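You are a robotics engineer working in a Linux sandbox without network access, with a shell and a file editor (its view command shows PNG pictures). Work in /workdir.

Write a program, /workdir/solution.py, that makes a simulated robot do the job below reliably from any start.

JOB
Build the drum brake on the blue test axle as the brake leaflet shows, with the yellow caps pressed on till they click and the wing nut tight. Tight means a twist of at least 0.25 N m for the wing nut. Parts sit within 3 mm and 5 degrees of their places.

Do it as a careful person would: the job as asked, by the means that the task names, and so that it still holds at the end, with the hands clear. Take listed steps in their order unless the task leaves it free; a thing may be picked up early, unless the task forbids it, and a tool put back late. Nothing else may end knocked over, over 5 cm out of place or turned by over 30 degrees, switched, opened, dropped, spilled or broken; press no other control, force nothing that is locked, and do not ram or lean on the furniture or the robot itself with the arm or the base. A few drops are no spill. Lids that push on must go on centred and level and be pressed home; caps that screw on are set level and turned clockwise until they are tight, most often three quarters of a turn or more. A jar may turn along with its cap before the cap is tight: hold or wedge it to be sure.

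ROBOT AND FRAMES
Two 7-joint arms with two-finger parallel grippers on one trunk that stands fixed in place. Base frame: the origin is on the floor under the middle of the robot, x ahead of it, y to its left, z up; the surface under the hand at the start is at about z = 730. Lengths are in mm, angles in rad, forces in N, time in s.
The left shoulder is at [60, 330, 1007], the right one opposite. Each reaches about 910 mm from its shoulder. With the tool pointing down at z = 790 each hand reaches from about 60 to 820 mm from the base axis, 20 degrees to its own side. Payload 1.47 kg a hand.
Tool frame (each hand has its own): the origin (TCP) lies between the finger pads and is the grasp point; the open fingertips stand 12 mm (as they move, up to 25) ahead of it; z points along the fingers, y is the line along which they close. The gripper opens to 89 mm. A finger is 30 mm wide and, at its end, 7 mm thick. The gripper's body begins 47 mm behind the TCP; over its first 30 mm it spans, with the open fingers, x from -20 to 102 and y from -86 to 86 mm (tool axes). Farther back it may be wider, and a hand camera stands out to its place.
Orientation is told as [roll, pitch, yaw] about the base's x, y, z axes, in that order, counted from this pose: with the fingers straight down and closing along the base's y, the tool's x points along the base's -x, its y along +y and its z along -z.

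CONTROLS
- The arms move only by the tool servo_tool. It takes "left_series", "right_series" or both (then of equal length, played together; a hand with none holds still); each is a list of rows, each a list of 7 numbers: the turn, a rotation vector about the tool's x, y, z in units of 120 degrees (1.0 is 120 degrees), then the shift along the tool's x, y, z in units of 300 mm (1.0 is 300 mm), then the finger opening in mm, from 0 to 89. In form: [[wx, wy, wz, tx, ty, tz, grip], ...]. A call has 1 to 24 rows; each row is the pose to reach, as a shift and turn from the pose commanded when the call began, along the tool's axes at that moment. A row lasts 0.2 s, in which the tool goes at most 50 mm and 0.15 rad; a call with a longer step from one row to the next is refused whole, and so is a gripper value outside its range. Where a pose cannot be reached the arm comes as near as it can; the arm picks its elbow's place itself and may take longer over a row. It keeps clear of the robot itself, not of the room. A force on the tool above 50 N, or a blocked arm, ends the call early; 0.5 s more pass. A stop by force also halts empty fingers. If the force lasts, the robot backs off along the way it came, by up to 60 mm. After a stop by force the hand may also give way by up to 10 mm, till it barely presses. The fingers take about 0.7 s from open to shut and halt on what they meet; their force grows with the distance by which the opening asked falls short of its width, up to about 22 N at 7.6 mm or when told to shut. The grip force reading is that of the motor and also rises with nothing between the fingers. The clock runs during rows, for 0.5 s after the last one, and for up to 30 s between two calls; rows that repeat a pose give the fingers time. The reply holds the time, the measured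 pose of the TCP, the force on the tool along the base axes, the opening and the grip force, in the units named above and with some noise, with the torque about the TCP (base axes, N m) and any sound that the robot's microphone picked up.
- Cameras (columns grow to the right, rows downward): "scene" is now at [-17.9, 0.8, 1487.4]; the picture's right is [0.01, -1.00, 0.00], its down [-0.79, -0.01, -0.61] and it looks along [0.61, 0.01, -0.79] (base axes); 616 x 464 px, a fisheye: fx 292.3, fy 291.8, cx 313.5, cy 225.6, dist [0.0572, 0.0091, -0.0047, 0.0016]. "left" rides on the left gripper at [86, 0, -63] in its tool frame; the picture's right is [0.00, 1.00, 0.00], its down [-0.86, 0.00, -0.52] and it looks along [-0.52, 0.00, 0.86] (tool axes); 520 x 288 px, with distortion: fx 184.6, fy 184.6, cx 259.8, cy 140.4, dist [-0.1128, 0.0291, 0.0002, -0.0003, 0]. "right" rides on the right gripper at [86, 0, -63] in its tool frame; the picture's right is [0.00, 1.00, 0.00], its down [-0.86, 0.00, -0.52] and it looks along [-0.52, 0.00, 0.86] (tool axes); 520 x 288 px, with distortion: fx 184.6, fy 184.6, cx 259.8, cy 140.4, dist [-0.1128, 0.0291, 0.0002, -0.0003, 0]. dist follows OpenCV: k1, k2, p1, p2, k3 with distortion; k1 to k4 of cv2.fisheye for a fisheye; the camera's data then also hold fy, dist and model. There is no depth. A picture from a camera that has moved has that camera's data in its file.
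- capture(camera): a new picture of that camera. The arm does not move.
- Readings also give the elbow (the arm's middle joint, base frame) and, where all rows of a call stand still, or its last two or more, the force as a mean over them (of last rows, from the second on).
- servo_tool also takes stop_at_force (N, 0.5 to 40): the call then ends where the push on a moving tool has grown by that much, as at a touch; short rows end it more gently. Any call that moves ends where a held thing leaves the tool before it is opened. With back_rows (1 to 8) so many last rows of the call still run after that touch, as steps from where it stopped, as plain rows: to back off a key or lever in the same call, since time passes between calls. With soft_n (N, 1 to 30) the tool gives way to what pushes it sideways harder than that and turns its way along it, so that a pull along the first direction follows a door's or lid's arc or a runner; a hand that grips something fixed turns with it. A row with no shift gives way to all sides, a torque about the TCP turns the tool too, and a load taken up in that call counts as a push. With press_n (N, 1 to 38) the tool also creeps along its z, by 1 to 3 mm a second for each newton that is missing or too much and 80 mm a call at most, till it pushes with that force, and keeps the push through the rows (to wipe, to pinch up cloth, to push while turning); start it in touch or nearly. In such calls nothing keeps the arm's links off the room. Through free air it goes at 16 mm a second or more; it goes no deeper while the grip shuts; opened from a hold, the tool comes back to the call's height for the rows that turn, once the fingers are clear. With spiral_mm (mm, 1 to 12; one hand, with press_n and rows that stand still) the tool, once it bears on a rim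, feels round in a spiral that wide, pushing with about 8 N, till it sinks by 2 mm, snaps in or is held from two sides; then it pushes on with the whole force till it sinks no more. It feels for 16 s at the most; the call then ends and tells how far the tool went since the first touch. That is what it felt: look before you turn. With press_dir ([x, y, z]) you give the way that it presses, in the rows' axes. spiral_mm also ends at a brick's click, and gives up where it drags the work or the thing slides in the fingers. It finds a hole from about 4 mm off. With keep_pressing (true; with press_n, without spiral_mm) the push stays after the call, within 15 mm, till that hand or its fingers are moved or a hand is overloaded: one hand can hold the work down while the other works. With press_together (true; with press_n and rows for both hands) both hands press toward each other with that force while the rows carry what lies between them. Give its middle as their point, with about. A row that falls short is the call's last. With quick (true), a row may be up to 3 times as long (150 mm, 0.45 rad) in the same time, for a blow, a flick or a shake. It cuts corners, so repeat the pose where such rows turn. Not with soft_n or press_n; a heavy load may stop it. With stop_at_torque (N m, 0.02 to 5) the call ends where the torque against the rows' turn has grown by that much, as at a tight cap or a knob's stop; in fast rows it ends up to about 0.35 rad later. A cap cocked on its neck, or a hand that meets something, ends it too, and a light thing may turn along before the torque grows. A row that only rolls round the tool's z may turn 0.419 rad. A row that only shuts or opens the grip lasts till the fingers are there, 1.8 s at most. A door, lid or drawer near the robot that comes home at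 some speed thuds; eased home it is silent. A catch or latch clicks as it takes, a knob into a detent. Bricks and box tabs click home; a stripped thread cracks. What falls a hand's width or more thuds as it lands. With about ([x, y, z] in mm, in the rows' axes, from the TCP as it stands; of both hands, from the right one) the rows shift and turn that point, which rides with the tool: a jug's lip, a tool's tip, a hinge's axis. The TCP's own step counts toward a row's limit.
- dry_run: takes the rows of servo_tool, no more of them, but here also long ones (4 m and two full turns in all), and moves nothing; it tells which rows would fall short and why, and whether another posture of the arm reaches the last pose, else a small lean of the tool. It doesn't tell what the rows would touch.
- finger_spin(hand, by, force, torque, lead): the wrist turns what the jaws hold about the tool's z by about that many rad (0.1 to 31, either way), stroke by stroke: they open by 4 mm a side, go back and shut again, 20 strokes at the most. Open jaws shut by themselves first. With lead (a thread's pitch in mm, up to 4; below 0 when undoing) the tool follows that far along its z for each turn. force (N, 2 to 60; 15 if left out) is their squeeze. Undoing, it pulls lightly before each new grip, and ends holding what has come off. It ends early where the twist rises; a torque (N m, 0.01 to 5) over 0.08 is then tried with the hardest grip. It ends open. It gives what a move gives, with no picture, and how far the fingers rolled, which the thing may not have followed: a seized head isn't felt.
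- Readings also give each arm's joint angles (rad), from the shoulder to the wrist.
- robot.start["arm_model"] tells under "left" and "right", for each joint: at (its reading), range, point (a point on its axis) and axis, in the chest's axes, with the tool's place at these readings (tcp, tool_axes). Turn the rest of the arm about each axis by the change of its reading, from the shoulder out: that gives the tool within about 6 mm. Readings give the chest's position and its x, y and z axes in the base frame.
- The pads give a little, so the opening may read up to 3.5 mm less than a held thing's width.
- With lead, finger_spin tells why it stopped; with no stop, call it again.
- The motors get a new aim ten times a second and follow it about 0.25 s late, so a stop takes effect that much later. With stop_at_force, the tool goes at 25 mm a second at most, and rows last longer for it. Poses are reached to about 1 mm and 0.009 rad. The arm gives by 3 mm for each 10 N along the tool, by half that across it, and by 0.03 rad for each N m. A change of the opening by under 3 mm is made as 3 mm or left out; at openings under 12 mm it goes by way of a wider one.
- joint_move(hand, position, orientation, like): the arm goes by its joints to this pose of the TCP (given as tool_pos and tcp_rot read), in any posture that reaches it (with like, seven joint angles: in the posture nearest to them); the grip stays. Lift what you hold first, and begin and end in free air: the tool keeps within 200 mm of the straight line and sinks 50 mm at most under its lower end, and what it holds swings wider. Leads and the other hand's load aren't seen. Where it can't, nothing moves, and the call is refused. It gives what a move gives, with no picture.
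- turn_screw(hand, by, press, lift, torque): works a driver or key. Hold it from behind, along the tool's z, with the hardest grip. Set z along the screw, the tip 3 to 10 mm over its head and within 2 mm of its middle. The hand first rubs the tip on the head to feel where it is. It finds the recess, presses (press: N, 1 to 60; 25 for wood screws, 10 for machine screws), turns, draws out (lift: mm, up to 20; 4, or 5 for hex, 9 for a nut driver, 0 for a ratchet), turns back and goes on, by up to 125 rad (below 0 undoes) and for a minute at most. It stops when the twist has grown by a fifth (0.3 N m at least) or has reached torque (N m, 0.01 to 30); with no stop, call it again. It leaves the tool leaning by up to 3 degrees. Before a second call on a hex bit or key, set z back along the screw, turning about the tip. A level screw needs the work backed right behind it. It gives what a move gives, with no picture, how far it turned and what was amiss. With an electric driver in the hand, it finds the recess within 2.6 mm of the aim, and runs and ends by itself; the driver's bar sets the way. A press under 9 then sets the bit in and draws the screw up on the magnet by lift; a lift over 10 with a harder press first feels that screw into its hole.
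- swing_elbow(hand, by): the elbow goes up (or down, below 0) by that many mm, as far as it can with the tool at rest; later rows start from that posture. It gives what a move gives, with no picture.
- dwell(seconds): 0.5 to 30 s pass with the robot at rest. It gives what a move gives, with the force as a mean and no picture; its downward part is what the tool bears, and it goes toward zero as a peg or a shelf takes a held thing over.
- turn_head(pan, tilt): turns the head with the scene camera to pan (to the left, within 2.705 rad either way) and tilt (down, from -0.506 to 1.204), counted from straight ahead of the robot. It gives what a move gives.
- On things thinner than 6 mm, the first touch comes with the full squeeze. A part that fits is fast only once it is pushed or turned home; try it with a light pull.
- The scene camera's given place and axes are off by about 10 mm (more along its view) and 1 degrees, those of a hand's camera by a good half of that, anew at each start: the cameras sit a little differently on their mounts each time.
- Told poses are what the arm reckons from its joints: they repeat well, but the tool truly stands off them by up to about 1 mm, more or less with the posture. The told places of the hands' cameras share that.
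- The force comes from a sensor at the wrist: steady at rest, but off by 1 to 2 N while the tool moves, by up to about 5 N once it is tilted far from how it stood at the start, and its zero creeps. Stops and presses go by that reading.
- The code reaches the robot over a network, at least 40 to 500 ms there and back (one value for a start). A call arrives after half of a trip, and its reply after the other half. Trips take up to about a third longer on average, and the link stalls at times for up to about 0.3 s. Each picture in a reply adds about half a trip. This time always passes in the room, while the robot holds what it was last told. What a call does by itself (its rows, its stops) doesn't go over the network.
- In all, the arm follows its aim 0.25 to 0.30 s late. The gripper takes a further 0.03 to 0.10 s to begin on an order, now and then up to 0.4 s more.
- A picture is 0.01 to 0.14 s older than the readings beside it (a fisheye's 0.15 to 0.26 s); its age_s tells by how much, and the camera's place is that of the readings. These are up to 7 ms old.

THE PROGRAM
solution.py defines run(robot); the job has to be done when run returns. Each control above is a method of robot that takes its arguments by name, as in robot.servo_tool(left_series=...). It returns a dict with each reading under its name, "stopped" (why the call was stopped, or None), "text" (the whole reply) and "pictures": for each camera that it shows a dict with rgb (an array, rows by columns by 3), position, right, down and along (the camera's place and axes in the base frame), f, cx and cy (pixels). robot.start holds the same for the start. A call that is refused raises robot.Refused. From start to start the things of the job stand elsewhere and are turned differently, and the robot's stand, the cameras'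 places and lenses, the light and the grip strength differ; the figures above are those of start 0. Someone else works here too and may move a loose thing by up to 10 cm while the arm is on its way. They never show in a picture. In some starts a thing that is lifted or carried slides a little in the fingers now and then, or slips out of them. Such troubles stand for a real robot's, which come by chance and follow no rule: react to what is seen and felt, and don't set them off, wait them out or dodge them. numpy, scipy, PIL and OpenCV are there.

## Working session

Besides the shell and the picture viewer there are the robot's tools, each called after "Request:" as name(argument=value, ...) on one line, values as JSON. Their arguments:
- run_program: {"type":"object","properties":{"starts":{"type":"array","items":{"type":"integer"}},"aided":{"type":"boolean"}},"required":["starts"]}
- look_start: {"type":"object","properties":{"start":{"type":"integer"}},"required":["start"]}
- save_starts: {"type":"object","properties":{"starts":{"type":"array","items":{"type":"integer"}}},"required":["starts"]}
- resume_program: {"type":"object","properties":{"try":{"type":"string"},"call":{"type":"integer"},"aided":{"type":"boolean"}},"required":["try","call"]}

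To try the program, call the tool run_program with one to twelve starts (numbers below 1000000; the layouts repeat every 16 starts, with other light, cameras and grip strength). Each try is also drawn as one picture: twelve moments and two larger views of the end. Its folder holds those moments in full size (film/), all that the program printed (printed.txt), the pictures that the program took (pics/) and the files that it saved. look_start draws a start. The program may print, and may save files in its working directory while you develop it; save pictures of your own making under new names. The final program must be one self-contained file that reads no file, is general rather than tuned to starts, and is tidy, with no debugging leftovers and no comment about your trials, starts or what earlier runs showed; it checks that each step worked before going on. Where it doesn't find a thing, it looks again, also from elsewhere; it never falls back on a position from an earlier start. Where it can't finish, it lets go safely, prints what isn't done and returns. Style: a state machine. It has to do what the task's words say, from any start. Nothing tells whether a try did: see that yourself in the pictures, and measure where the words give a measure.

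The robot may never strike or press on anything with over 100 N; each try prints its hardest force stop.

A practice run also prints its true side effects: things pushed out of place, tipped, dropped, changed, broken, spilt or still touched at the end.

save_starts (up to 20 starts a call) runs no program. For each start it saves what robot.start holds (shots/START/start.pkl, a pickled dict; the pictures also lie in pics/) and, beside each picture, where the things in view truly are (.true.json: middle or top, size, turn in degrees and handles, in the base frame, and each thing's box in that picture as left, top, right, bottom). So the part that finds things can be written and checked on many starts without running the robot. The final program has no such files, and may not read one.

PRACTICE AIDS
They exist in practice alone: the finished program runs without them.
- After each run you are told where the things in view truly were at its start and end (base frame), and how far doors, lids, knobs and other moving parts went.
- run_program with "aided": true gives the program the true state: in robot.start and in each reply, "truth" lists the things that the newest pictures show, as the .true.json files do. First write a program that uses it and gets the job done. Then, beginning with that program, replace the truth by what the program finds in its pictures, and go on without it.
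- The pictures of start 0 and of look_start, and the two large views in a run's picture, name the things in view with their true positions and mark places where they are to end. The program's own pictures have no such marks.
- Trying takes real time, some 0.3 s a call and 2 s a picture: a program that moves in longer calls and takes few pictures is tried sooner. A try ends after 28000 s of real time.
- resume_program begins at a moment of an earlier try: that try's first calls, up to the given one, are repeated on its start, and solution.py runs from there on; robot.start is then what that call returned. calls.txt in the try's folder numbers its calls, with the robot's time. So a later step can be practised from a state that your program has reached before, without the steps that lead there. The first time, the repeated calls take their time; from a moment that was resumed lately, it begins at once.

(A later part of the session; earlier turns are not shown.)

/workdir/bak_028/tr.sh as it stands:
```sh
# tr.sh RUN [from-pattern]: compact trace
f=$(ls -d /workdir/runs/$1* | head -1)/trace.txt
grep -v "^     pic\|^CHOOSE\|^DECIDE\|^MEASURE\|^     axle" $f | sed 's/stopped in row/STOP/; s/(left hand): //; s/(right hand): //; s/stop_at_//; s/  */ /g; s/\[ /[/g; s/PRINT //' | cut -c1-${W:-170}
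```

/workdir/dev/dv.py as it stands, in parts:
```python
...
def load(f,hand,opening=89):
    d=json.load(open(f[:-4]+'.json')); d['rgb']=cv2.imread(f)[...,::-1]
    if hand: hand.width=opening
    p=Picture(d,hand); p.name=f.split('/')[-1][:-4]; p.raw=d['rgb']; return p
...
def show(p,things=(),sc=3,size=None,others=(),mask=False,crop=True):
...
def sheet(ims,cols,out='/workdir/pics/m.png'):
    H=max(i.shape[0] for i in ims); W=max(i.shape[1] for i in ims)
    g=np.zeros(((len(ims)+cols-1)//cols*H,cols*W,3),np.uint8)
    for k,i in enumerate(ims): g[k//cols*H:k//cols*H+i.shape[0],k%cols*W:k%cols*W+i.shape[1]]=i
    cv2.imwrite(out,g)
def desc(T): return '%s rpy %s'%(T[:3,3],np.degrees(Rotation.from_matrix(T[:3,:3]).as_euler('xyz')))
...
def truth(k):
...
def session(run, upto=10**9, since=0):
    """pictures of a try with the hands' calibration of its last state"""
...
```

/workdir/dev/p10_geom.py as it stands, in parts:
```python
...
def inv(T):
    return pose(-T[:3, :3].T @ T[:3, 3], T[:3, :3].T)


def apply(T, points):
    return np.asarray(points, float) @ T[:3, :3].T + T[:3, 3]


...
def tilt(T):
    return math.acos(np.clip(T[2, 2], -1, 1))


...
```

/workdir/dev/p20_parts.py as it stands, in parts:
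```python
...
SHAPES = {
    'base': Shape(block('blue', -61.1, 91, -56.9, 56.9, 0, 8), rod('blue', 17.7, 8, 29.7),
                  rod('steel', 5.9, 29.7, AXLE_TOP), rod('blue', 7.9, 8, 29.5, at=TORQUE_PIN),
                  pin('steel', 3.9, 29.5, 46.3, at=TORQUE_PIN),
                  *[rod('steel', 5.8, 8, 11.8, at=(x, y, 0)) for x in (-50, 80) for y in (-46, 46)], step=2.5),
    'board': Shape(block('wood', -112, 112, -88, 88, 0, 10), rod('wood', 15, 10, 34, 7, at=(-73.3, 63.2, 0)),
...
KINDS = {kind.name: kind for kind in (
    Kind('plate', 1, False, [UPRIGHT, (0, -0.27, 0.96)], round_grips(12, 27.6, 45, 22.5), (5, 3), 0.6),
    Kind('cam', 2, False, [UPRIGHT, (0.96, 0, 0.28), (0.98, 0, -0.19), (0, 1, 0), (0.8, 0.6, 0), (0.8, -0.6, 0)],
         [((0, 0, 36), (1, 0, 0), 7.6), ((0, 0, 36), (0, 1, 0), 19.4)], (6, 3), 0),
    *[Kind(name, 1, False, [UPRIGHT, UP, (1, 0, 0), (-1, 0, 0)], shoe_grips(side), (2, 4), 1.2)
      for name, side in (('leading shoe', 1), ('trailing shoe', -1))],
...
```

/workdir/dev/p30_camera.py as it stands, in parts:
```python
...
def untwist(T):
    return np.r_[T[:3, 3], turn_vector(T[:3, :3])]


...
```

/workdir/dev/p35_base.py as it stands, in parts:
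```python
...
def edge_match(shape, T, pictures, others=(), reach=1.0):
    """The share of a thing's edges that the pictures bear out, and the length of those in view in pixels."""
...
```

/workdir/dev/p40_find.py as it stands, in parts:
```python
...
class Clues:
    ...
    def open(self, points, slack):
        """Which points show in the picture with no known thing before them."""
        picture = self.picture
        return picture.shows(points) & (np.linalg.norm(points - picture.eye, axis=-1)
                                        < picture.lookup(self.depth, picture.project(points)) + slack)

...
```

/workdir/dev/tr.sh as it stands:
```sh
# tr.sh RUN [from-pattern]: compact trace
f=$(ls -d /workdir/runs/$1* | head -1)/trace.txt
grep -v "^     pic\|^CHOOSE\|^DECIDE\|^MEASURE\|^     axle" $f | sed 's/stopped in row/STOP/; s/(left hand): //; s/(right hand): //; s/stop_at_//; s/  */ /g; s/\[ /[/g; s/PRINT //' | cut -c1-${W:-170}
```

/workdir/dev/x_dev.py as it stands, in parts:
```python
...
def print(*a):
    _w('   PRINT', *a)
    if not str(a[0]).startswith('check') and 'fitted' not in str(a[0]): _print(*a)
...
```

View /workdir/pics/m.png

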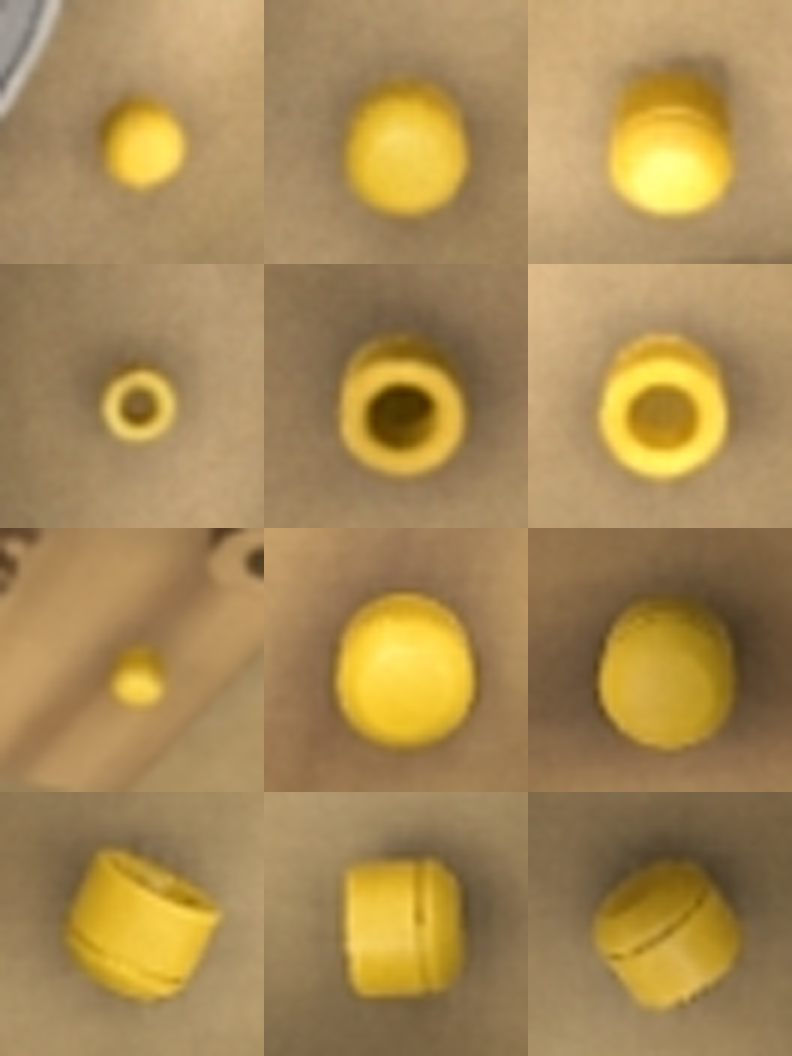

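```bash
cd /workdir/dev && sh tr.sh 031_start262 | grep -B1 "fingers met" | grep "^ #"; echo; sh tr.sh 031_start256 | grep -v "^ cloud" | awk '/^INSPECT.*link/{c++} c>=1' | grep -v "^ #" | head -22;  echo; sh tr.sh 031_start256 | grep -v "^ cloud\|^ #" | awk '/^FASTEN/{p=1} p' | cut -c1-150; echo; sh tr.sh 031_start257 | grep -B14 -A12 "passed its limit" | cut -c1-190
```

```text
 #909 {'force': 4} 5 [150.5 -66.5 30.9] F [-0.6 -0.3 1.6] M [-180. -90. -70.] w 28.3 STOP 3 the force 
 #949 {'force': 4} 5 [150.3 -65.5 31.5] F [0. -1.6 -0.2] M [-10. 10. -80.] w 28.7 STOP 3 the force 
 #989 {'force': 4} 5 [149.9 -66.2 31.6] F [-0.3 0. 0.5] M [-30. -30. -30.] w 28.7 STOP 3 the force 
 #1033 {'force': 4} 5 [150.3 -66.8 31.1] F [-0.8 -0.2 0.9] M [-60. -20. -80.] w 28.7 STOP 3 the force 
 #1075 {'force': 4} 5 [150.3 -66.2 30.9] F [-0.7 0. 1.6] M [-160. -50. -50.] w 28.7 STOP 4 the force 
 #1117 {'force': 4} 5 [150.3 -66. 31.6] F [-0.1 -0.9 0.2] M [-40. 0. -30.] w 28.0 STOP 3 the force 
 #1157 {'force': 6} 7 [152.4 -70.9 32.1] F [-0.1 0.1 0. ] M [10. 30. 10.] w 18.5 STOP 7 the force 
 #1196 {'force': 6} 8 [147.8 -62.1 33.4] F [-0.4 -0.1 1.2] M [-90. -50. -30.] w 18.5 STOP 8 the force 
 #1240 {'force': 4} 5 [149.8 -65.5 30.3] F [-0.6 0.2 0.9] M [-90. -50. -40.] w 28.3 STOP 4 the force 
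 #1285 {'force': 4} 5 [150.8 -66.3 31.5] F [0.2 -1.5 -2.2] M [130. 80. 0.] w 28.0 STOP 3 the force 
 #1327 {'force': 4} 5 [150.1 -66.2 31. ] F [-0.6 -0.2 1.4] M [-130. -60. -70.] w 28.3 STOP 4 the force 
 #1370 {'force': 4} 5 [150.3 -66.4 30.5] F [-0.5 0.3 1.1] M [-110. -30. -20.] w 23.4 STOP 3 the force 
 #1412 {'force': 4} 5 [150.3 -65.6 30.3] F [-0.9 -0.1 1.7] M [-160. -90. -100.] w 23.1 STOP 4 the force 

INSPECT #542 t915 cpu98 link 
 near link score 1589 match 0.63 moved 0.4 [523.6 -153.1 747.5][0. -0. 89.8]
 plan right cost 1.74 w 43 open 49 53 fall 1.0 tool [0. 0. 22.7][0. 0. 90.] goal None
PICK #563 t950 cpu100 link [0.43 0.51 0.34]
 held w 42.9 grasp err [-0.36 0. -0.23 0. 0. 0. ]
EXTRACT #583 t977 cpu101 link 
INSERT #583 t977 cpu101 link 
 check held link [0.52 371.52] 0 [0.57 0.54 0.48 0.57 0.52] [0.01 -0.23 0.37 0. 0.04 0. ]
INSPECT #593 t994 cpu101 link 
 near link score 657 match 0.54 moved 1.7 [502.1 51.4 785.5][0. 0. 90.4]
CHECK #604 t1014 cpu102 link 
 check link [-0.33 -0.65 -1.06 -0. -0. -3.13]
 link fitted
INSPECT #604 t1014 cpu102 cap 
 near cap score 906 match 0.69 moved 0.7 [376.8 -318.1 729.8][-0. 0. -14.1]
 plan right cost 0.01 w 14.6 open 28.6 24.6 fall 0.0 tool [0. 0. 27.6][0. 0. -150.] goal None
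PICK #627 t1057 cpu105 cap [0.33 0.51 0.47]
 held w 14.7 grasp err [-0.52 0.11 -0.09 0. -0. 0. ]
EXTRACT #647 t1085 cpu105 cap 
INSERT #647 t1085 cpu105 cap 
 check held cap [0.59 100.91] 0 [0.65 0.3 0.42 0.63 0.55] [-0.01 0.18 0.19 -0. 0.07 0. ]
PRESS #652 t1094 cpu105 cap 

FASTEN #968 t1641 cpu129 nut 
 wing nut tightened to 0.52 N m
INSPECT #1043 t1804 cpu129 nut 
 near nut score 561 match 0.51 moved 14.8 [460.8 52.3 826. ][-3.7 -11.1 107.2]
 plan left cost 0.32 w 22.8 open 36.8 32.8 fall 0.0 tool [0. 0. 28.][0. 0. 0.] goal None
PICK #1065 t1840 cpu131 nut [-0.06 0.26 0.68]
 held w 23.0 grasp err [-0.24 -0.04 -0.11 -0. -0. -0. ]
FASTEN #1083 t1867 cpu131 nut 
 wing nut tightened to 0.73 N m
INSPECT #1093 t1882 cpu131 nut 
 near nut score 503 match 0.48 moved 13.9 [460.8 52.3 826.1][-4.1 -11.1 104.9]
 plan left cost 0.33 w 22.8 open 36.8 32.8 fall 0.0 tool [0. 0. 28.][0. 0. 0.] goal None
PICK #1112 t1908 cpu133 nut [-0.28 0.31 0.9 ]
 held w 23.0 grasp err [-0.64 -0.07 -0.23 -0. 0. 0.01]
FASTEN #1132 t1938 cpu133 nut 
 wing nut tightened to 0.83 N m
INSPECT #1142 t1952 cpu133 nut 
 near nut score 598 match 0.51 moved 16.5 [460.5 51.7 822.2][0. 0. 98.9]
CHECK #1154 t1976 cpu134 nut 
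 check nut [-0.46 -0.33 -2.61 -0. -0. -2.99]
 nut fitted
FINISH #1154 t1976 cpu134 nut 

 #645 {} 3 [0.6 42.5 139.4] F [-0.2 -0.2 -0.2] M [20. -10. 0.] w 27.3 
INSPECT #645 t855 cpu108 link 
 near link score 534 match 0.59 moved 1.0 [452.8 0.7 787.1][0. -0. 87.6]
CHECK #654 t867 cpu110 link 
 check link [-0.4 0.16 0.13 0. 0. 3.11]
 link fitted
INSPECT #654 t867 cpu110 cap 
 near cap score 952 match 0.73 moved 0.8 [511.9 -279.3 740.3][-0. 0. 0.3]
 plan right cost 0.01 w 14.6 open 28.6 24.6 fall 0.0 tool [0. 0. 27.6][0. 0. -150.] goal None
PICK #674 t895 cpu114 cap [-0.17 0.41 0.96]
 held w 14.9 grasp err [0.05 0.07 -0.2 0. 0.01 -0. ]
EXTRACT #693 t914 cpu114 cap 
INSERT #693 t914 cpu114 cap 
 #695 {} 15 [156.2 74.7 57.9] F [-0.2 -0.2 -0.2] M [30. -30. 0.] w 14.9 STOP 9 the force 
 insert: STOP 9 the force on the tool passed its limit at 50 N (the readings are from after the stop); the commanded pose is now the measured one
RECOVER #695 t916 cpu114 cap [-0.41 0.39 0.8 ]
 check held cap [0.65 102.74] 0 [0.73 0.24 0.46 0.71 0.68] [-0.06 -0.1 -0.25 -0. 0.05 0. ]
 #702 {'force': 3.5} 8 [80.7 99.7 27.5] F [0.1 -0.3 0.5] M [50. -10. 0.] w 14.9 STOP 8 the force 
INSPECT #708 t932 cpu114 cap 
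 near cap score 973 match 0.81 moved 0.7 [509.4 -79.6 730.3][-0. 0. 0.4]
 plan right cost 0.16 w 14.6 open 28.6 24.6 fall 0.0 tool [0. 0. 27.6][0. 0. 180.] goal None
PICK #727 t957 cpu117 cap [0.42 0.26 0.29]
 held w 14.9 grasp err [0.09 -0.04 -0.32 -0. -0. -0. ]
EXTRACT #744 t974 cpu118 cap 
INSERT #744 t974 cpu118 cap 
 #746 {} 10 [13.3 42.3 105.1] F [-0.1 -0.3 -0.1] M [40. -10. 0.] w 14.9 
 check held cap [0.55 104.53] 0 [0.62 0.36 0.46 0.63 0.61] [0. 0.02 0.91 -0. 0.05 -0. ]
```

```bash
cd /workdir/dev && sh tr.sh 031_start259 | grep -v "^ #\|^ cloud\|^EXTRACT\|held w\|^CHECK\|fitted" | cut -c1-150 | awk '/^LOSE/{p=1} /^CLOSE/{p=0} p'; echo;  sh tr.sh 031_start266 | grep -v "^ #\|^ cloud\|^EXTRACT\|held w\|^CHECK\|fitted" | cut -c1-150 | awk '/^INSPECT.*cam/{p=1} /^INSPECT.*shoe/{p=0} /^LOSE/{p=1} /^INSPECT.*cap/{p=0} p'
```

```text
LOSE #368 t514 cpu110 leading shoe 
 the leading shoe slipped out
SEARCH #369 t516 cpu110 leading shoe 
INSPECT #381 t531 cpu112 leading shoe 
 near leading shoe score 12342 match 0.77 moved 1.9 [368.7 -148.4 740.6][-6.1 10.6 156.3]
 plan right cost 1.08 w 9.7 open 23.7 15.7 fall 0.4 tool [50.1 0. 39.9][0. 0. 90.] goal None
PICK #403 t565 cpu115 leading shoe [0.45 0.42 0.51]
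INSERT #421 t584 cpu116 leading shoe 
 check held leading shoe [0.69 871.06] 0 [0.77 0.69 0.42 0.4 0.46] [-0.07 0.48 -0.96 -0. -0.01 -0.02]
INSPECT #438 t608 cpu116 leading shoe 
 near leading shoe score 5199 match 0.76 moved 1.1 [409.4 101.7 764.8][-0. -0. -90.4]
 check leading shoe [-0.42 -0.29 -0.33 0. 0. -0. ]
INSPECT #449 t624 cpu118 trailing shoe 
 near trailing shoe score 12696 match 0.82 moved 1.1 [262.9 98.1 729.7][-0. 0. 3.2]
 plan right cost 0.86 w 9.7 open 23.7 15.7 fall 0.3 tool [-50.1 0. 39.9][0. 0. -90.] goal None
PICK #470 t651 cpu121 trailing shoe [-1.26 -1.15 1.66]
INSERT #487 t669 cpu121 trailing shoe 
LOSE #489 t673 cpu121 trailing shoe 
 the trailing shoe slipped out
SEARCH #490 t674 cpu121 trailing shoe 
AUDIT #504 t693 cpu125 trailing shoe 
 near cam score 367 match 0.81 moved 1.2 [366.3 100.3 745.1][-1. -0.7 -91.3]
 check audit cam 0.6525923984503514 682.2730796116642 0.8109330835781163
INSPECT #516 t709 cpu132 trailing shoe 
 near trailing shoe score 8581 match 0.55 moved 0.4 [431.9 276.1 730.6][0. 0. 77.5]
 plan right cost 1.05 w 9.7 open 23.7 15.7 fall 0.3 tool [-50.1 0. 39.9][0. 0. -90.] goal None
PICK #538 t746 cpu135 trailing shoe [-1.28 -0.98 1.8 ]
INSERT #556 t767 cpu136 trailing shoe 
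 check held trailing shoe [0.42 920.04] 0 [0.46 0.32 0.32 0.35 0.35] [0.05 -0.21 0.03 -0.01 -0.03 0.02]
LOSE #566 t784 cpu136 trailing shoe 
 the trailing shoe slipped out
SEARCH #567 t785 cpu136 trailing shoe 
 check axle search trailing shoe (np.float64(2660.4542937050483), np.float64(0.6654226020384332), array([411.53, 107.22, 805.55]))
AUDIT #593 t819 cpu262 trailing shoe 
 near cam score 288 match 0.79 moved 1.9 [365.9 101.6 745. ][-0.9 1.8 -89.9]
 check audit cam 0.7135394660752711 659.106095915724 0.7854507958335
INSPECT #605 t861 cpu270 trailing shoe 
 near trailing shoe score 4067 match 0.82 moved 4.7 [409.9 109.1 807. ][-171.2 -24. -100.3]
 plan left cost 8.19 w 9.7 open 23.7 19.7 fall 0.0 tool [-15.7 -50.5 -17.7][180. -67.5 -36. ] goal [288.5 265.1 780.4][-61.2 -41.2 153.9]
PICK #614 t881 cpu274 trailing shoe [1.25 -0.14 -0.75]
 pick: the fingers met something
RECOVER #632 t908 cpu275 trailing shoe [1.36 1.06 -1.09]
AUDIT #637 t919 cpu275 trailing shoe 
 near cam score 303 match 0.86 moved 0.8 [366.1 100.2 744. ][-0. 0. -89.2]
 check audit cam 0.743046520876068 603.3006601215012 0.8625619779085996
INSPECT #649 t933 cpu280 trailing shoe 
 near trailing shoe score 3839 match 0.83 moved 1.7 [409.2 109.1 806.3][-170.1 -24.5 -100.5]
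 plan left cost 8.48 w 9.7 open 23.7 19.7 fall 0.0 tool [-19. -48.2 -20.7][180. -56.2 -36. ] goal [288.3 264.9 780.4][-61.2 -41.2 154.5]
PICK #661 t959 cpu285 trailing shoe [2.21 -1.32 -1.29]
 pick: the fingers met something
RECOVER #677 t980 cpu286 trailing shoe [1.35 0.8 -0.99]
AUDIT #682 t991 cpu286 trailing shoe 
 near cam score 311 match 0.86 moved 1.0 [366.1 99.7 743.7][-0. 0. -89.4]
 check audit cam 0.7544854659387111 603.526044679465 0.8634287276836954
INSPECT #694 t1005 cpu291 trailing shoe 
 near trailing shoe score 3834 match 0.82 moved 1.9 [409. 109. 806.6][-169.6 -24.3 -100.5]
 plan right cost 8.62 w 9.7 open 23.7 19.7 fall 0.0 tool [-15.7 -50.5 -17.7][180. 67.5 144. ] goal [323.1 221.5 768. ][-21.5 -41.5 -45.6]
PICK #706 t1031 cpu297 trailing shoe [2.22 -1.37 -1.28]
SET_DOWN #729 t1069 cpu298 trailing shoe 
 check held trailing shoe [0.47 884.41] 0 [0.5 0.56 0.36 0.29 0.3 ] [-0.23 0.19 0.47 0. 0.01 0.01]
 set_down: STOP 8 the arm was blocked (forearm on something outside); the commanded pose is now the measured one
RECOVER #736 t1082 cpu298 trailing shoe [0.26 1.15 0.65]
 check held trailing shoe [0.42 877.36] 0 [0.5 0.35 0.28 0.3 0.38] [-1.64 0.28 0.84 0.01 -0.01 -0.02]
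AUDIT #749 t1106 cpu299 trailing shoe 
 near cam score 360 match 0.83 moved 2.1 [365.5 98.1 744.5][-1. -2.1 -90.6]
 check audit cam 0.6843412762641795 679.4271708210624 0.8284745769716064
INSPECT #761 t1120 cpu305 trailing shoe 
 near trailing shoe score 10914 match 0.84 moved 31.8 [323.4 217.3 751. ][180. 0. -34.7]
 plan left cost 8.02 w 9.7 open 23.7 19.7 fall 0.0 tool [-52.8 3. -17.7][180. -67.5 -112. ] goal [323.8 229.1 768.6][-67.2 20.9 -3.7]
PICK #773 t1146 cpu311 trailing shoe [1.35 -1.06 -1.02]
SET_DOWN #792 t1173 cpu311 trailing shoe 
 check held trailing shoe [0.34 374.93] 0 [0.46 0.28 0.25 0.38 0.51] [0.11 0.01 -0.47 -0. 0.02 -0.06]
INSPECT #802 t1189 cpu311 trailing shoe 
 near trailing shoe score -5441 match 0.09 moved 1.0 [324.3 229.7 769. ][-66.8 19.9 -2.4]
SEARCH #813 t1204 cpu313 trailing shoe 
INSPECT #825 t1219 cpu314 trailing shoe 
 near trailing shoe score 13600 match 0.84 moved 0.5 [374.9 234.9 729.3][-0. 0. -1.6]
 plan left cost 0.92 w 9.7 open 23.7 15.7 fall 0.3 tool [-50.1 0. 39.9][0. 0. -90.] goal None
PICK #844 t1240 cpu316 trailing shoe [2.27 -1.12 -1.46]
INSERT #862 t1258 cpu316 trailing shoe 
 check held trailing shoe [0.56 979.52] 0 [0.76 0.37 0.33 0.46 0.42] [-0.67 -0.28 -0.63 -0. -0.01 -0.01]
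INSPECT #876 t1278 cpu317 trailing shoe 
 near trailing shoe score 4393 match 0.86 moved 1.5 [407.3 100.5 764.1][-0. 0. -90.]
 check trailing shoe [-0.35 -0.88 -0.51 0. 0. -0. ]

INSPECT #167 t252 cpu113 cam 
 near cam score 1841 match 0.60 moved 5.5 [592.6 78.2 734.7][52.6 69.8 160.3]
MAKE_ROOM #176 t266 cpu117 cam 
INSPECT #176 t266 cpu117 cam 
 near cam score 1881 match 0.59 moved 0.4 [592.6 77.9 734.8][54.6 69.6 162.2]
MAKE_ROOM #185 t282 cpu120 cam 
INSPECT #185 t282 cpu120 drum 
 near drum score 19037 match 0.77 moved 1.1 [641.5 158.6 730. ][-0. -0. 38.4]
 plan left cost 0.83 w 29.8 open 43.8 39.8 fall 0.0 tool [0. 0. 64.8][0. 0. 162.] goal [663.8 200.9 730. ][0. 0. 38.4]
PICK #194 t296 cpu124 drum [0.14 0.55 0.19]
SET_DOWN #211 t320 cpu124 drum 
 check held drum [0.43 2025.79] 0 [0.56 0.47 0.26 0.19 0.32 0.56 0.56 0.55 0.56] [-0.57 -0.34 1.42 0.01 0. 0.01]
INSPECT #221 t332 cpu125 cam 
 near cam score 2076 match 0.62 moved 16.0 [586.1 80.4 744.5][-123.1 66.8 -17.8]
MAKE_ROOM #230 t346 cpu127 cam 
INSPECT #230 t346 cpu127 cam 
 near cam score 2199 match 0.64 moved 2.4 [585.7 80.5 745. ][-146.9 74.1 -42. ]
 plan left cost 7.43 w 19.4 open 25.4 29.4 fall 0.0 tool [-21.7 0. 31.7][180. 78.8 0. ] goal [561. 112.1 735.5][0. 79. 104.]
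PICK #239 t358 cpu130 cam [0.55 0.49 -0.12]
SET_DOWN #256 t381 cpu130 cam 
 check held cam [0.51 214.77] 0 [0.68 0.68 0.33 0.67 0.69] [-0.62 -0.23 0.41 -0. 0.04 0.01]
INSPECT #266 t393 cpu130 cam 
 near cam score 2257 match 0.66 moved 14.4 [558.6 117.3 746.1][-180. 71.7 -76. ]
 plan left cost 6.52 w 19.4 open 33.4 29.4 fall 0.0 tool [-20.4 0. 27.5][180. 67.5 0. ] goal [561. 112.1 735.5][0. 79. 104.]
PICK #275 t406 cpu132 cam [0.03 0.47 0.36]
SET_DOWN #293 t434 cpu133 cam 
 check held cam [0.44 222.63] 0 [0.66 0.51 0.42 0.62 0.45] [-1.75 -0.01 0.91 0. 0.06 -0. ]
INSPECT #303 t448 cpu133 cam 
 near cam score 2109 match 0.63 moved 14.8 [560.4 118.7 746.5][176.4 72. -80.2]
 plan left cost 8.33 w 19.4 open 23.4 29.4 fall 8.4 tool [-23.4 0. 43.8][0. -45. 0.] goal None
PICK #323 t476 cpu135 cam [0.24 0.4 0.07]
INSERT #341 t500 cpu135 cam 
 check held cam [0.6 234.93] 4 [0.64 0.81 0.37 0.63 0.83] [-0.41 -0.19 2.42 0. -0.03 -0. ]
INSPECT #352 t521 cpu135 cam 
 near cam score 458 match 0.69 moved 1.9 [517.6 0.3 745.1][0. -0. 92.6]
 check cam [1.15 -0.29 0.19 -0. 0. -3.1 ]
LOSE #695 t997 cpu160 link 
 the link slipped out
 lose: STOP 4 the held thing left the tool; the commanded pose is now the measured one
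RECOVER #696 t999 cpu160 link [0.21 0.72 0.48]
SEARCH #700 t1006 cpu160 link 
 check axle search link (np.float64(645.4713720891996), np.float64(0.6005160644843727), array([608.57, 2.15, 787.6 ]))
AUDIT #724 t1039 cpu166 link 
 near cam score 117 match 0.66 moved 3.7 [515.1 -1.5 745.9][-4.2 -3.8 -89.9]
 check audit cam 0.6099434708900119 522.2116774627056 0.6575194948158966
 near spring score 1430 match 0.71 moved 1.5 [538.7 1. 780.8][-0. 0. -90.2]
 check audit spring 0.6062634166750448 1333.247412436333 0.708899360343614
 near spring score 1389 match 0.66 moved 1.1 [581.8 0.9 780.9][-0. 0. -90.4]
 check audit spring 0.6701281334598496 1348.4653181937292 0.6554999641343409
INSPECT #736 t1058 cpu177 link 
 near link score 802 match 0.64 moved 1.1 [608.6 2.1 786.6][0. 0. 120.8]
MAKE_ROOM #745 t1081 cpu192 link 
INSPECT #745 t1081 cpu192 link 
 near link score 585 match 0.62 moved 0.6 [608.5 2.3 787.2][0. -0. 120.9]
 plan left cost 1.49 w 43 open 57 53 fall 0.0 tool [0. 0. 24.][0. 0. 90.] goal None
PICK #766 t1129 cpu198 link [0.43 0.65 0.17]
INSERT #784 t1149 cpu198 link 
 check held link [0.48 407.48] 0 [0.64 0.43 0.42 0.46 0.5 ] [0.02 -0.46 0.71 -0. 0.06 0. ]
INSPECT #794 t1163 cpu199 link 
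 near link score 635 match 0.67 moved 1.5 [602.3 1.2 787.1][-1.2 0.4 87.8]
 check link [-0.06 -0.8 0.34 -0.01 -0.03 3.1 ]
AUDIT #803 t1175 cpu200 link 
 near cam score 206 match 0.79 moved 0.8 [517.7 1.2 745.4][-1. -0.2 -90.6]
 check audit cam 0.757108626843526 520.3093352187258 0.7865125630829163
 near spring score 1331 match 0.73 moved 0.5 [538.6 1.4 780.1][-0. -0. -90.]
 check audit spring 0.7348567487091819 1507.5479299073186 0.7314086552491968
 near spring score 1391 match 0.79 moved 1.2 [581.7 1.2 780. ][-0. 0. -90.3]
 check audit spring 0.5676885431170595 1517.7307562499473 0.7869991599362253
 near link score 672 match 0.66 moved 1.8 [602.2 1.3 787.1][-0. 0. -92.]
 check audit link 0.4992277563215648 1549.6094649613558 0.6623407142661194
```

```bash
cd /workdir/dev && cat > t17.py <<'E'
from dv import *
for d in sorted(glob.glob('/workdir/runs/%s*'%sys.argv[1])):
    S=pickle.load(open(d+'/states.pkl','rb'))['states']; k=int(d.split('start')[1]); tr=truth(k)
    c=S[2]; b=[T for n,T,_ in tr if n=='board'][0]
    out=[]
    for n,T,*_ in c['parts']:
        if T is None: out.append(n+':MISSING'); continue
        e=min(np.linalg.norm(apply(T,SHAPES[n].middle)-t['centre']) for m,_,t in tr if m==n)
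        if e>4 or tilt(T)>0.1 and len(KINDS[n].flips)==1: out.append('%s:%.0f/%.0fdeg'%(n,e,np.degrees(tilt(T))))
    print(k,k%16,'board',None if c['board'] is None else untwist(inv(b)@c['board'])[[0,1,5]],out)
E
timeout 100 python3 t17.py 031; ls ../runs/031_start262/film; grep -n "blocked" ../runs/031_start259/calls.txt | cut -c1-600; sed -n '736,738p' ../runs/031_start259/calls.txt | cut -c1-300
```

```text
256 0 board [-1.38  0.53  0.01] []
257 1 board None ['plate:MISSING', 'cam:MISSING', 'leading shoe:MISSING', 'trailing shoe:MISSING', 'spring:MISSING', 'spring:MISSING', 'link:MISSING', 'cap:MISSING', 'cap:MISSING', 'sleeve:MISSING', 'drum:MISSING', 'washer:MISSING', 'nut:MISSING']
259 3 board [-0.76  0.2  -0.  ] ['cap:3/180deg', 'cap:4/0deg']
260 4 board [-0.76 -0.5   0.  ] []
261 5 board [ 0.01 -0.16  0.  ] []
262 6 board [ 0.86 -0.45 -0.  ] []
264 8 board [ 1.2   0.3  -0.01] ['cam:2/108deg', 'nut:1/7deg']
266 10 board [-1.24 -0.12  0.  ] ['cam:2/84deg']
00_0s.png
01_48s.png
02_89s.png
03_186s.png
04_298s.png
05_466s.png
06_640s.png
07_879s.png
08_1084s.png
09_1337s.png
10_1564s.png
11_1879s.png
736 1082.1 s servo_tool
737 1083.3 s servo_tool
738 1083.5 s dry_run
```

View /workdir/runs/031_start262/film.png

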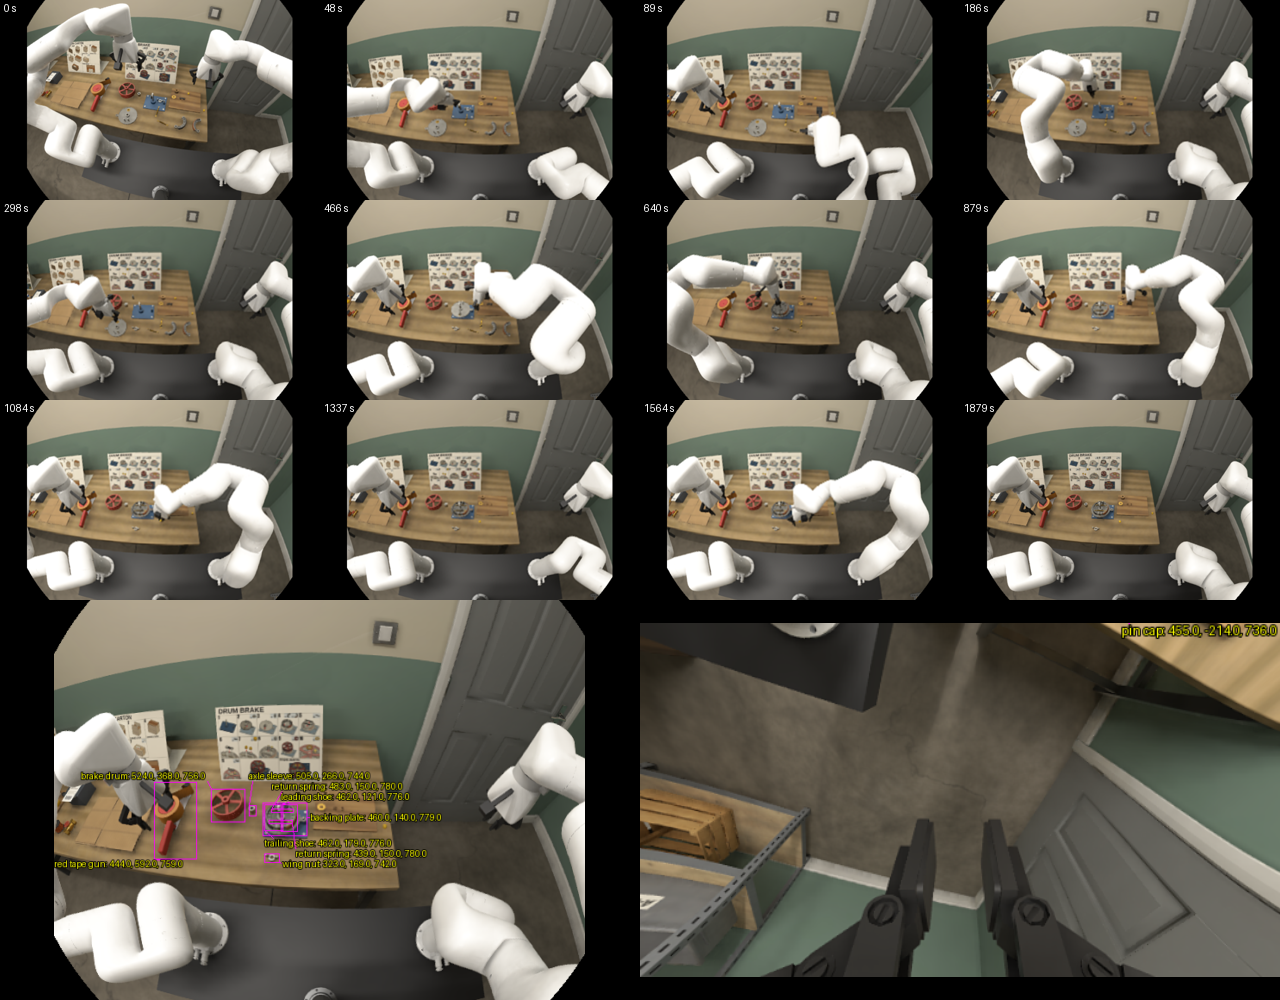

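```bash
cd /workdir/dev && sed -i "s/c=S\[2\]/c=[s for s in S if s['state']=='choose'][0]/" t17.py && timeout 100 python3 t17.py 031_start257; head -30 ../runs/031_start257/trace.txt | grep -v "pic " | cut -c1-200; python3 - <<'E'
import cv2,numpy as np
a=cv2.imread('/workdir/runs/031_start262/film/10_1564s.png'); b=cv2.imread('/workdir/runs/031_start262/film/11_1879s.png'); c=cv2.imread('/workdir/runs/031_start262/film/00_0s.png'); d=cv2.imread('/workdir/runs/031_start262/film/08_1084s.png')
print(a.shape)
f=lambda im,x,y:cv2.resize(im[y-60:y+60,x-70:x+70],None,fx=4.5,fy=4.5,interpolation=cv2.INTER_CUBIC)
cv2.imwrite('/workdir/pics/m.png',np.vstack([np.hstack([f(a,335,235),f(b,520,225)]),np.hstack([f(c,240,120),f(c,420,140)])]))
E
```

```text
257 1 board [-0.47 -0.94  3.13] []
FIND_BASE #0 t0 cpu0  
FIND_BASE #6 t8 cpu0  
SURVEY #8 t10 cpu0  
(400, 640, 3)
```

View /workdir/pics/m.png

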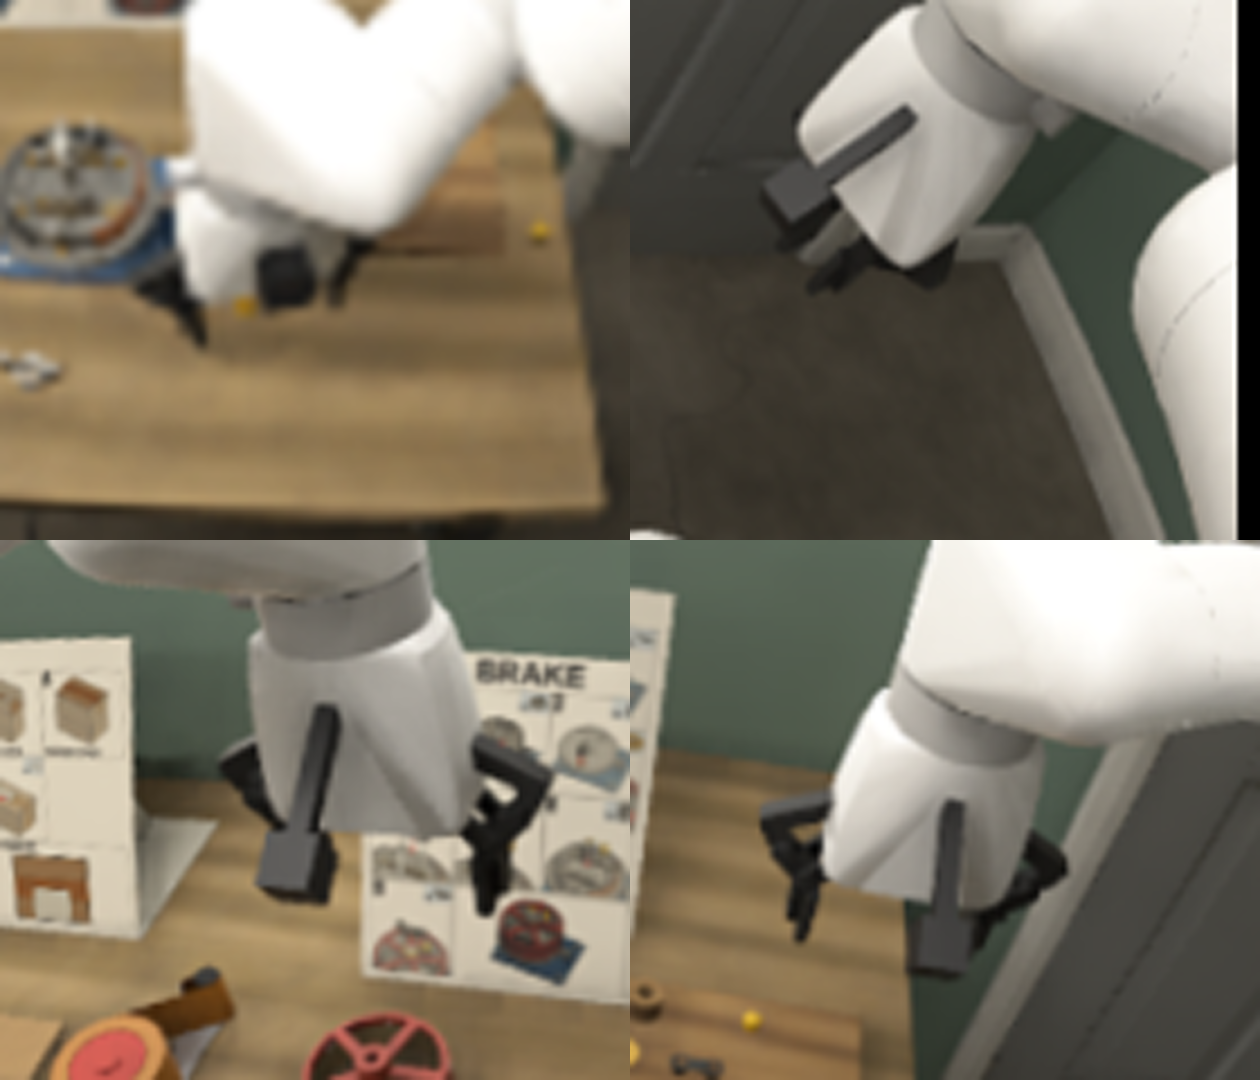

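```bash
cd /workdir/dev && sh tr.sh 031_start256 | grep -v "^ cloud" | grep -B6 -A8 "stopped at 15" | cut -c1-170; for r in 256 257 259 260 261 262 266; do sh tr.sh 031_start$r | grep " near nut" | tail -1; done; cat > t16.py <<'E'
from dv import *
ims=[]
for run in ('031_start256','031_start257','031_start266'):
    S,H,P,g=session(run,10**6,10**6)
    st=[s for s in S if s['state']=='check'][-1]
    S,H,P,g=session(run,st['call'],st['call']-13)
    T=[s for s in S if s['state']=='inspect'][-1]['parts'][st['part']][1]; print(desc(T),len(P))
    for p in P[-3:]:
        ims.append(show(p,[(SHAPES['nut'],T)],size=(400,330)))
        print(edge_match(SHAPES['nut'],T,[p]))
sheet(ims,3)
E
timeout 100 python3 t16.py
```

```text
FIND_BASE #0 t0 cpu0 
SURVEY #6 t10 cpu0 
INSPECT #104 t142 cpu57 plate 
 near plate score 40508 match 0.69 moved 1.2 [355.9 272.3 729.4][0. -0. 96.7]
 plan left cost 0.58 w 27.6 open 41.6 37.6 fall 1.6 tool [0. 0. 31.9][0. 0. 112.5] goal None
PICK #127 t215 cpu59 plate [-0.07 0.25 0.72]
 pick: the fingers stopped at 15.7 mm
RECOVER #145 t243 cpu60 plate [-0.71 -0.1 0.96]
INSPECT #149 t253 cpu60 plate 
 near plate score 17837 match 0.27 moved 176.8 [341.5 315.9 735.6][2.3 14.4 -82.7]
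SEARCH #158 t268 cpu64 plate 
INSPECT #170 t289 cpu68 plate 
 near plate score 40759 match 0.70 moved 1.9 [342.2 335.3 730.8][0. -0. 100.3]
 plan left cost 0.71 w 27.6 open 41.6 37.6 fall 1.6 tool [0. 0. 31.9][0. 0. -157.5] goal None
PICK #190 t323 cpu70 plate [-0.13 0.33 0.79]
 near nut score 598 match 0.51 moved 16.5 [460.5 51.7 822.2][0. 0. 98.9]
 near nut score 700 match 0.66 moved 11.7 [410.1 0.7 824. ][0. -0. 108.2]
 near nut score 893 match 0.73 moved 13.3 [408.8 100.3 823.4][0. -0. 123.2]
 near nut score 643 match 0.61 moved 12.5 [509.1 -50. 823.9][0. 0. 96.6]
 near nut score 2187 match 0.71 moved 1.7 [474.1 103.1 737.9][0. 0. 81.7]
 near nut score 728 match 0.65 moved 12.1 [559.5 1. 823.8][0. 0. 95.7]
[460.82  52.9  827.54] rpy [  3.2  -11.74  69.34] 3
(np.float64(0.3867380069279454), np.float64(422.78475435229944))
(np.float64(0.3830946534604159), np.float64(368.1465696033391))
(np.float64(0.36062009281758634), np.float64(376.3156097541518))
[409.93   0.42 826.09] rpy [-0.11  0.46 81.23] 3
(np.float64(0.5333949164421575), np.float64(328.96908763245403))
(np.float64(0.46999373756085977), np.float64(343.435301634624))
(np.float64(0.5106426194615199), np.float64(343.83735953808343))
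[559.44   0.24 824.37] rpy [  -0.17    0.12 -112.67] 3
(np.float64(0.6056434286074738), np.float64(339.0750239102649))
(np.float64(0.4293760202371214), np.float64(337.02458750556906))
(np.float64(0.55787957360403), np.float64(334.61254771983295))
```

View /workdir/pics/m.png

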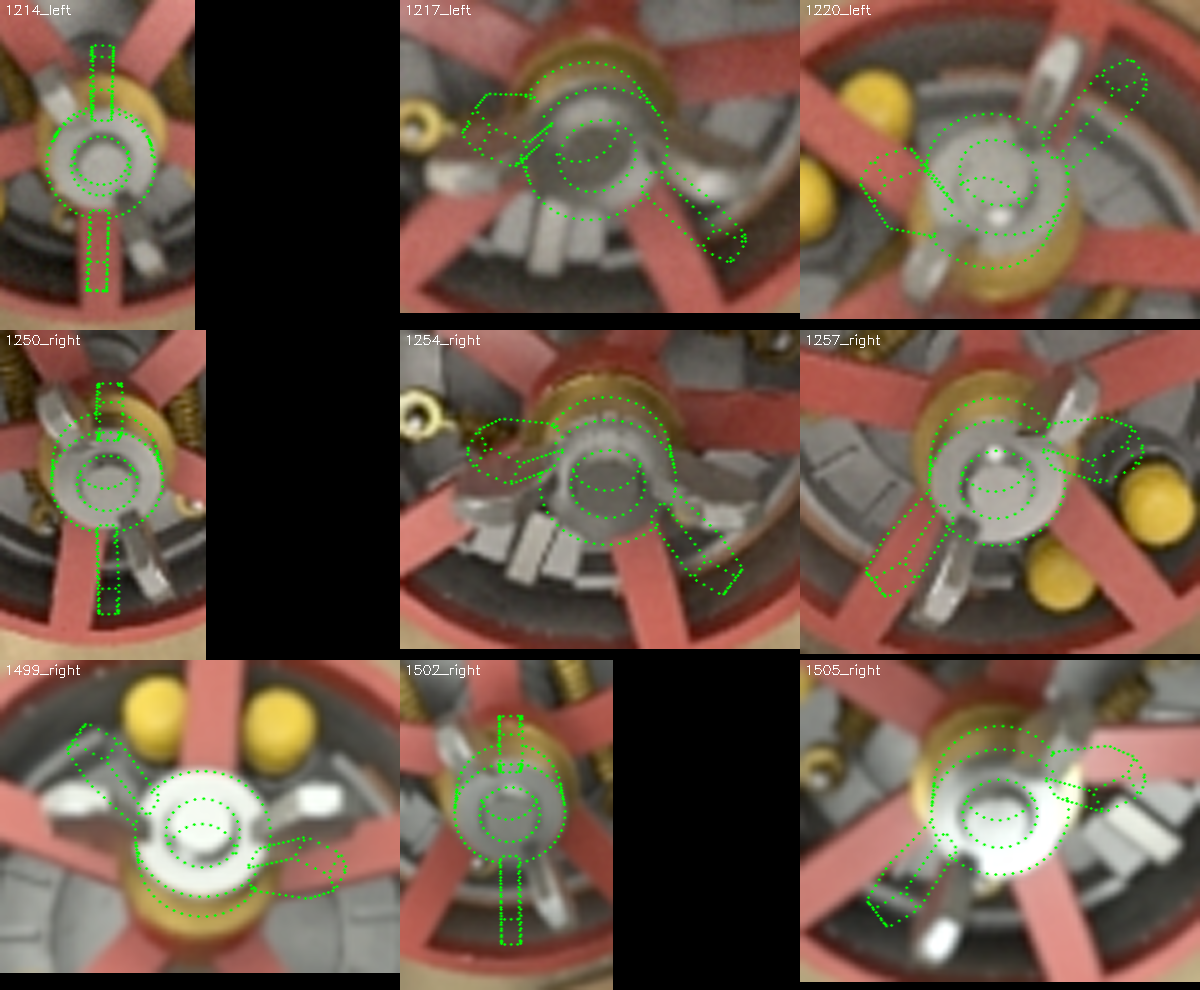

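```bash
cd /workdir/dev && sh tr.sh 031_start256 | grep -v "^ cloud" | awk '/^INSPECT.*nut/{p=1} p' | head -32 | cut -c1-190; cat ../runs/031*/trace.txt | grep "check held" | sed 's/  */ /g' | awk '{print}' | python3 -c "
import sys,re
for l in sys.stdin:
    v=[float(x) for x in re.findall(r'-?\d+\.?\d*',l.split('[')[-1])]
    if max(map(abs,v[:3]))>1.5 or abs(v[4])>0.075: print(l.strip()[12:])
"
```

```text
INSPECT #921 t1553 cpu127 nut 
 near nut score 2030 match 0.61 moved 1.3 [596. -309.9 730.6][0. -0. 92.8]
 plan right cost 0.40 w 22.8 open 31.8 32.8 fall 0.0 tool [0. 0. 28.][0. 0. 0.] goal None
PICK #944 t1598 cpu128 nut [2.88 -1.45 -1.43]
 held w 23.0 grasp err [-0.1 -0.04 -0.19 -0. 0. 0. ]
EXTRACT #962 t1627 cpu128 nut 
INSERT #962 t1627 cpu128 nut 
 #964 {} 24 [108.8 40.8 86.9] F [0.1 0. -0.6] M [10. -30. 10.] w 23.0 
 #965 {} 11 [0.2 -0.5 144.7] F [-0.4 -0.1 -0.3] M [20. -60. 10.] w 23.0 
 check held nut [0.52 377.24] 0 [0.63 0.44 0.42 0.51 0.58] [0.01 0.45 -0.49 0.01 -0.05 0. ]
 #967 {} 2 [0.2 -0.3 138.2] F [-0.3 0. -0.5] M [0. -40. 0.] w 23.0 
 #968 {'force': 3.5} 9 [0.6 -0.3 133.2] F [0.1 -0.5 0.8] M [30. 20. 0.] w 22.7 STOP 9 the force 
FASTEN #968 t1641 cpu129 nut 
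 #969 {'torque': 0.13} 13 [0.9 -0. 132.7] F [0.6 -2. 1.8] M [-70. -40. -10.] w 22.7 
 #970 {} 3 [0.9 -0. 132.7] F [0.2 -0.1 0.5] M [20. 20. 0.] w 60.2 
 #971 {} 9 [0.8 -0.4 132.4] F [0.1 0. 0.5] M [0. 10. 10.] w 60.2 
 #972 {} 2 [0.8 -0.4 132.4] F [0.1 -0.1 0.7] M [20. 10. 10.] w 60.2 
 #973 {} 3 [1. -0.6 132.4] F [-0.7 -0.8 -0.1] M [-60. 50. 0.] w 22.7 
 #974 {'torque': 0.13} 13 [1.5 0.3 131.4] F [-0.5 -3.2 0.5] M [10. -50. 30.] w 22.7 
 #975 {} 3 [0.7 -0.4 131.5] F [-0.1 -0.1 0. ] M [10. -10. 0.] w 60.2 
 #976 {} 9 [0.6 -0.3 131.7] F [-0.2 0.1 -0.1] M [-20. -30. 0.] w 60.2 
 #977 {} 2 [0.7 -0.1 131.7] F [0.1 0.1 -0.3] M [-20. 10. 0.] w 60.2 
 #978 {} 3 [0.8 -0.3 131.7] F [-0.2 -0.7 0.2] M [0. 50. 0.] w 22.7 
 #979 {'torque': 0.13} 13 [1.1 -0. 130.8] F [-1.3 -3.2 0.8] M [30. -100. 0.] w 22.7 
 #980 {} 3 [0. -0.1 130.8] F [-0.2 0. 0. ] M [10. -10. -10.] w 60.2 
 #981 {} 9 [0.8 -0.3 130.1] F [-0.1 0. 0.1] M [10. -20. -20.] w 60.2 
 #982 {} 2 [0.5 -0.4 130.4] F [-0.1 0. 0. ] M [10. 0. -20.] w 60.2 
 #983 {} 3 [0.7 -0.6 130.4] F [-0.6 -0.9 0.3] M [-10. 20. 10.] w 22.7 
 #984 {'torque': 0.13} 13 [1.2 0.3 129.5] F [-0.5 -3.8 1. ] M [30. -50. 50.] w 22.7 
 #985 {} 3 [0.5 -0.4 129.6] F [-0.1 -0.2 0.2] M [20. -20. 20.] w 60.2 
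 #986 {} 9 [0.5 -0.1 129.4] F [-0.3 -0.2 -0.1] M [20. -50. 20.] w 60.2 
 #987 {} 2 [0.7 0.1 129.5] F [0.1 -0.1 0.1] M [0. 10. 10.] w 60.2 
held spring [ 0.45 350.43] 0 [0.55 0.43 0.32 0.58 0.5 ] [-0.01 -0.16 0.56 0.01 0.09 -0.01]
held cap [ 0.4 118.36] 0 [0.56 0.56 0.57 0.55 0.51] [-1.46 -0.03 0.43 -0. -0.1 -0. ]
held cap [ 0.48 111.44] 0 [0.61 0.63 0.59 0.56 0.65] [-1.22 0.01 0.16 -0. -0.08 -0. ]
held trailing shoe [ 0.42 877.36] 0 [0.5 0.35 0.28 0.3 0.38] [-1.64 0.28 0.84 0.01 -0.01 -0.02]
held cap [ 0.44 117.4 ] 1 [0.44 0.81 0.43 0.58 0.48] [-0.01 0.4 3.6 0. 0. 0. ]
held cap [ 0.4 98.01] 0 [0.6 0.34 0.35 0.61 0.61] [-0. 0.24 0.8 0. 0.1 0. ]
held cap [ 0.32 114.41] 4 [0.34 0.41 0.41 0.33 0.51] [-1.26 0.07 -0.61 -0. -0.28 0. ]
held spring [ 0.34 287.98] 4 [0.37 0.41 0.31 0.35 0.46] [-0.72 0.14 -0.17 -0. -0.24 0. ]
held cap [ 0.33 111.72] 0 [0.58 0.58 0.27 0.6 0.6 ] [ 0.38 -0.05 0.59 0. 0.08 -0. ]
held cap [ 0.68 118.18] 0 [0.75 0.47 0.5 0.78 0.71] [ 0.17 0. 0.38 0. 0.08 -0. ]
held spring [ 0.53 291.39] 0 [0.78 0.54 0.35 0.76 0.72] [ 0.07 0.03 1. -0. 0.1 0. ]
held cap [ 0.44 126.28] 0 [0.62 0.64 0.57 0.64 0.55] [ 0.12 0.03 0.31 0. 0.11 -0. ]
held cam [ 0.3 234.16] 2 [0.4 0.52 0.52 0.49 0.37] [-4.09 0.38 5.62 0.01 0.02 -0.01]
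held cam [ 0.36 222.16] 0 [0.54 0.58 0.57 0.57 0.48] [ 0.68 0.31 0.01 0. 0.09 -0.01]
held cam [ 0.44 258.94] 0 [0.58 0.63 0.61 0.62 0.49] [ 0.52 0.21 0.04 0. 0.09 -0.01]
held cam [ 0.44 222.63] 0 [0.66 0.51 0.42 0.62 0.45] [-1.75 -0.01 0.91 0. 0.06 -0. ]
held cam [ 0.6 234.93] 4 [0.64 0.81 0.37 0.63 0.83] [-0.41 -0.19 2.42 0. -0.03 -0. ]
```

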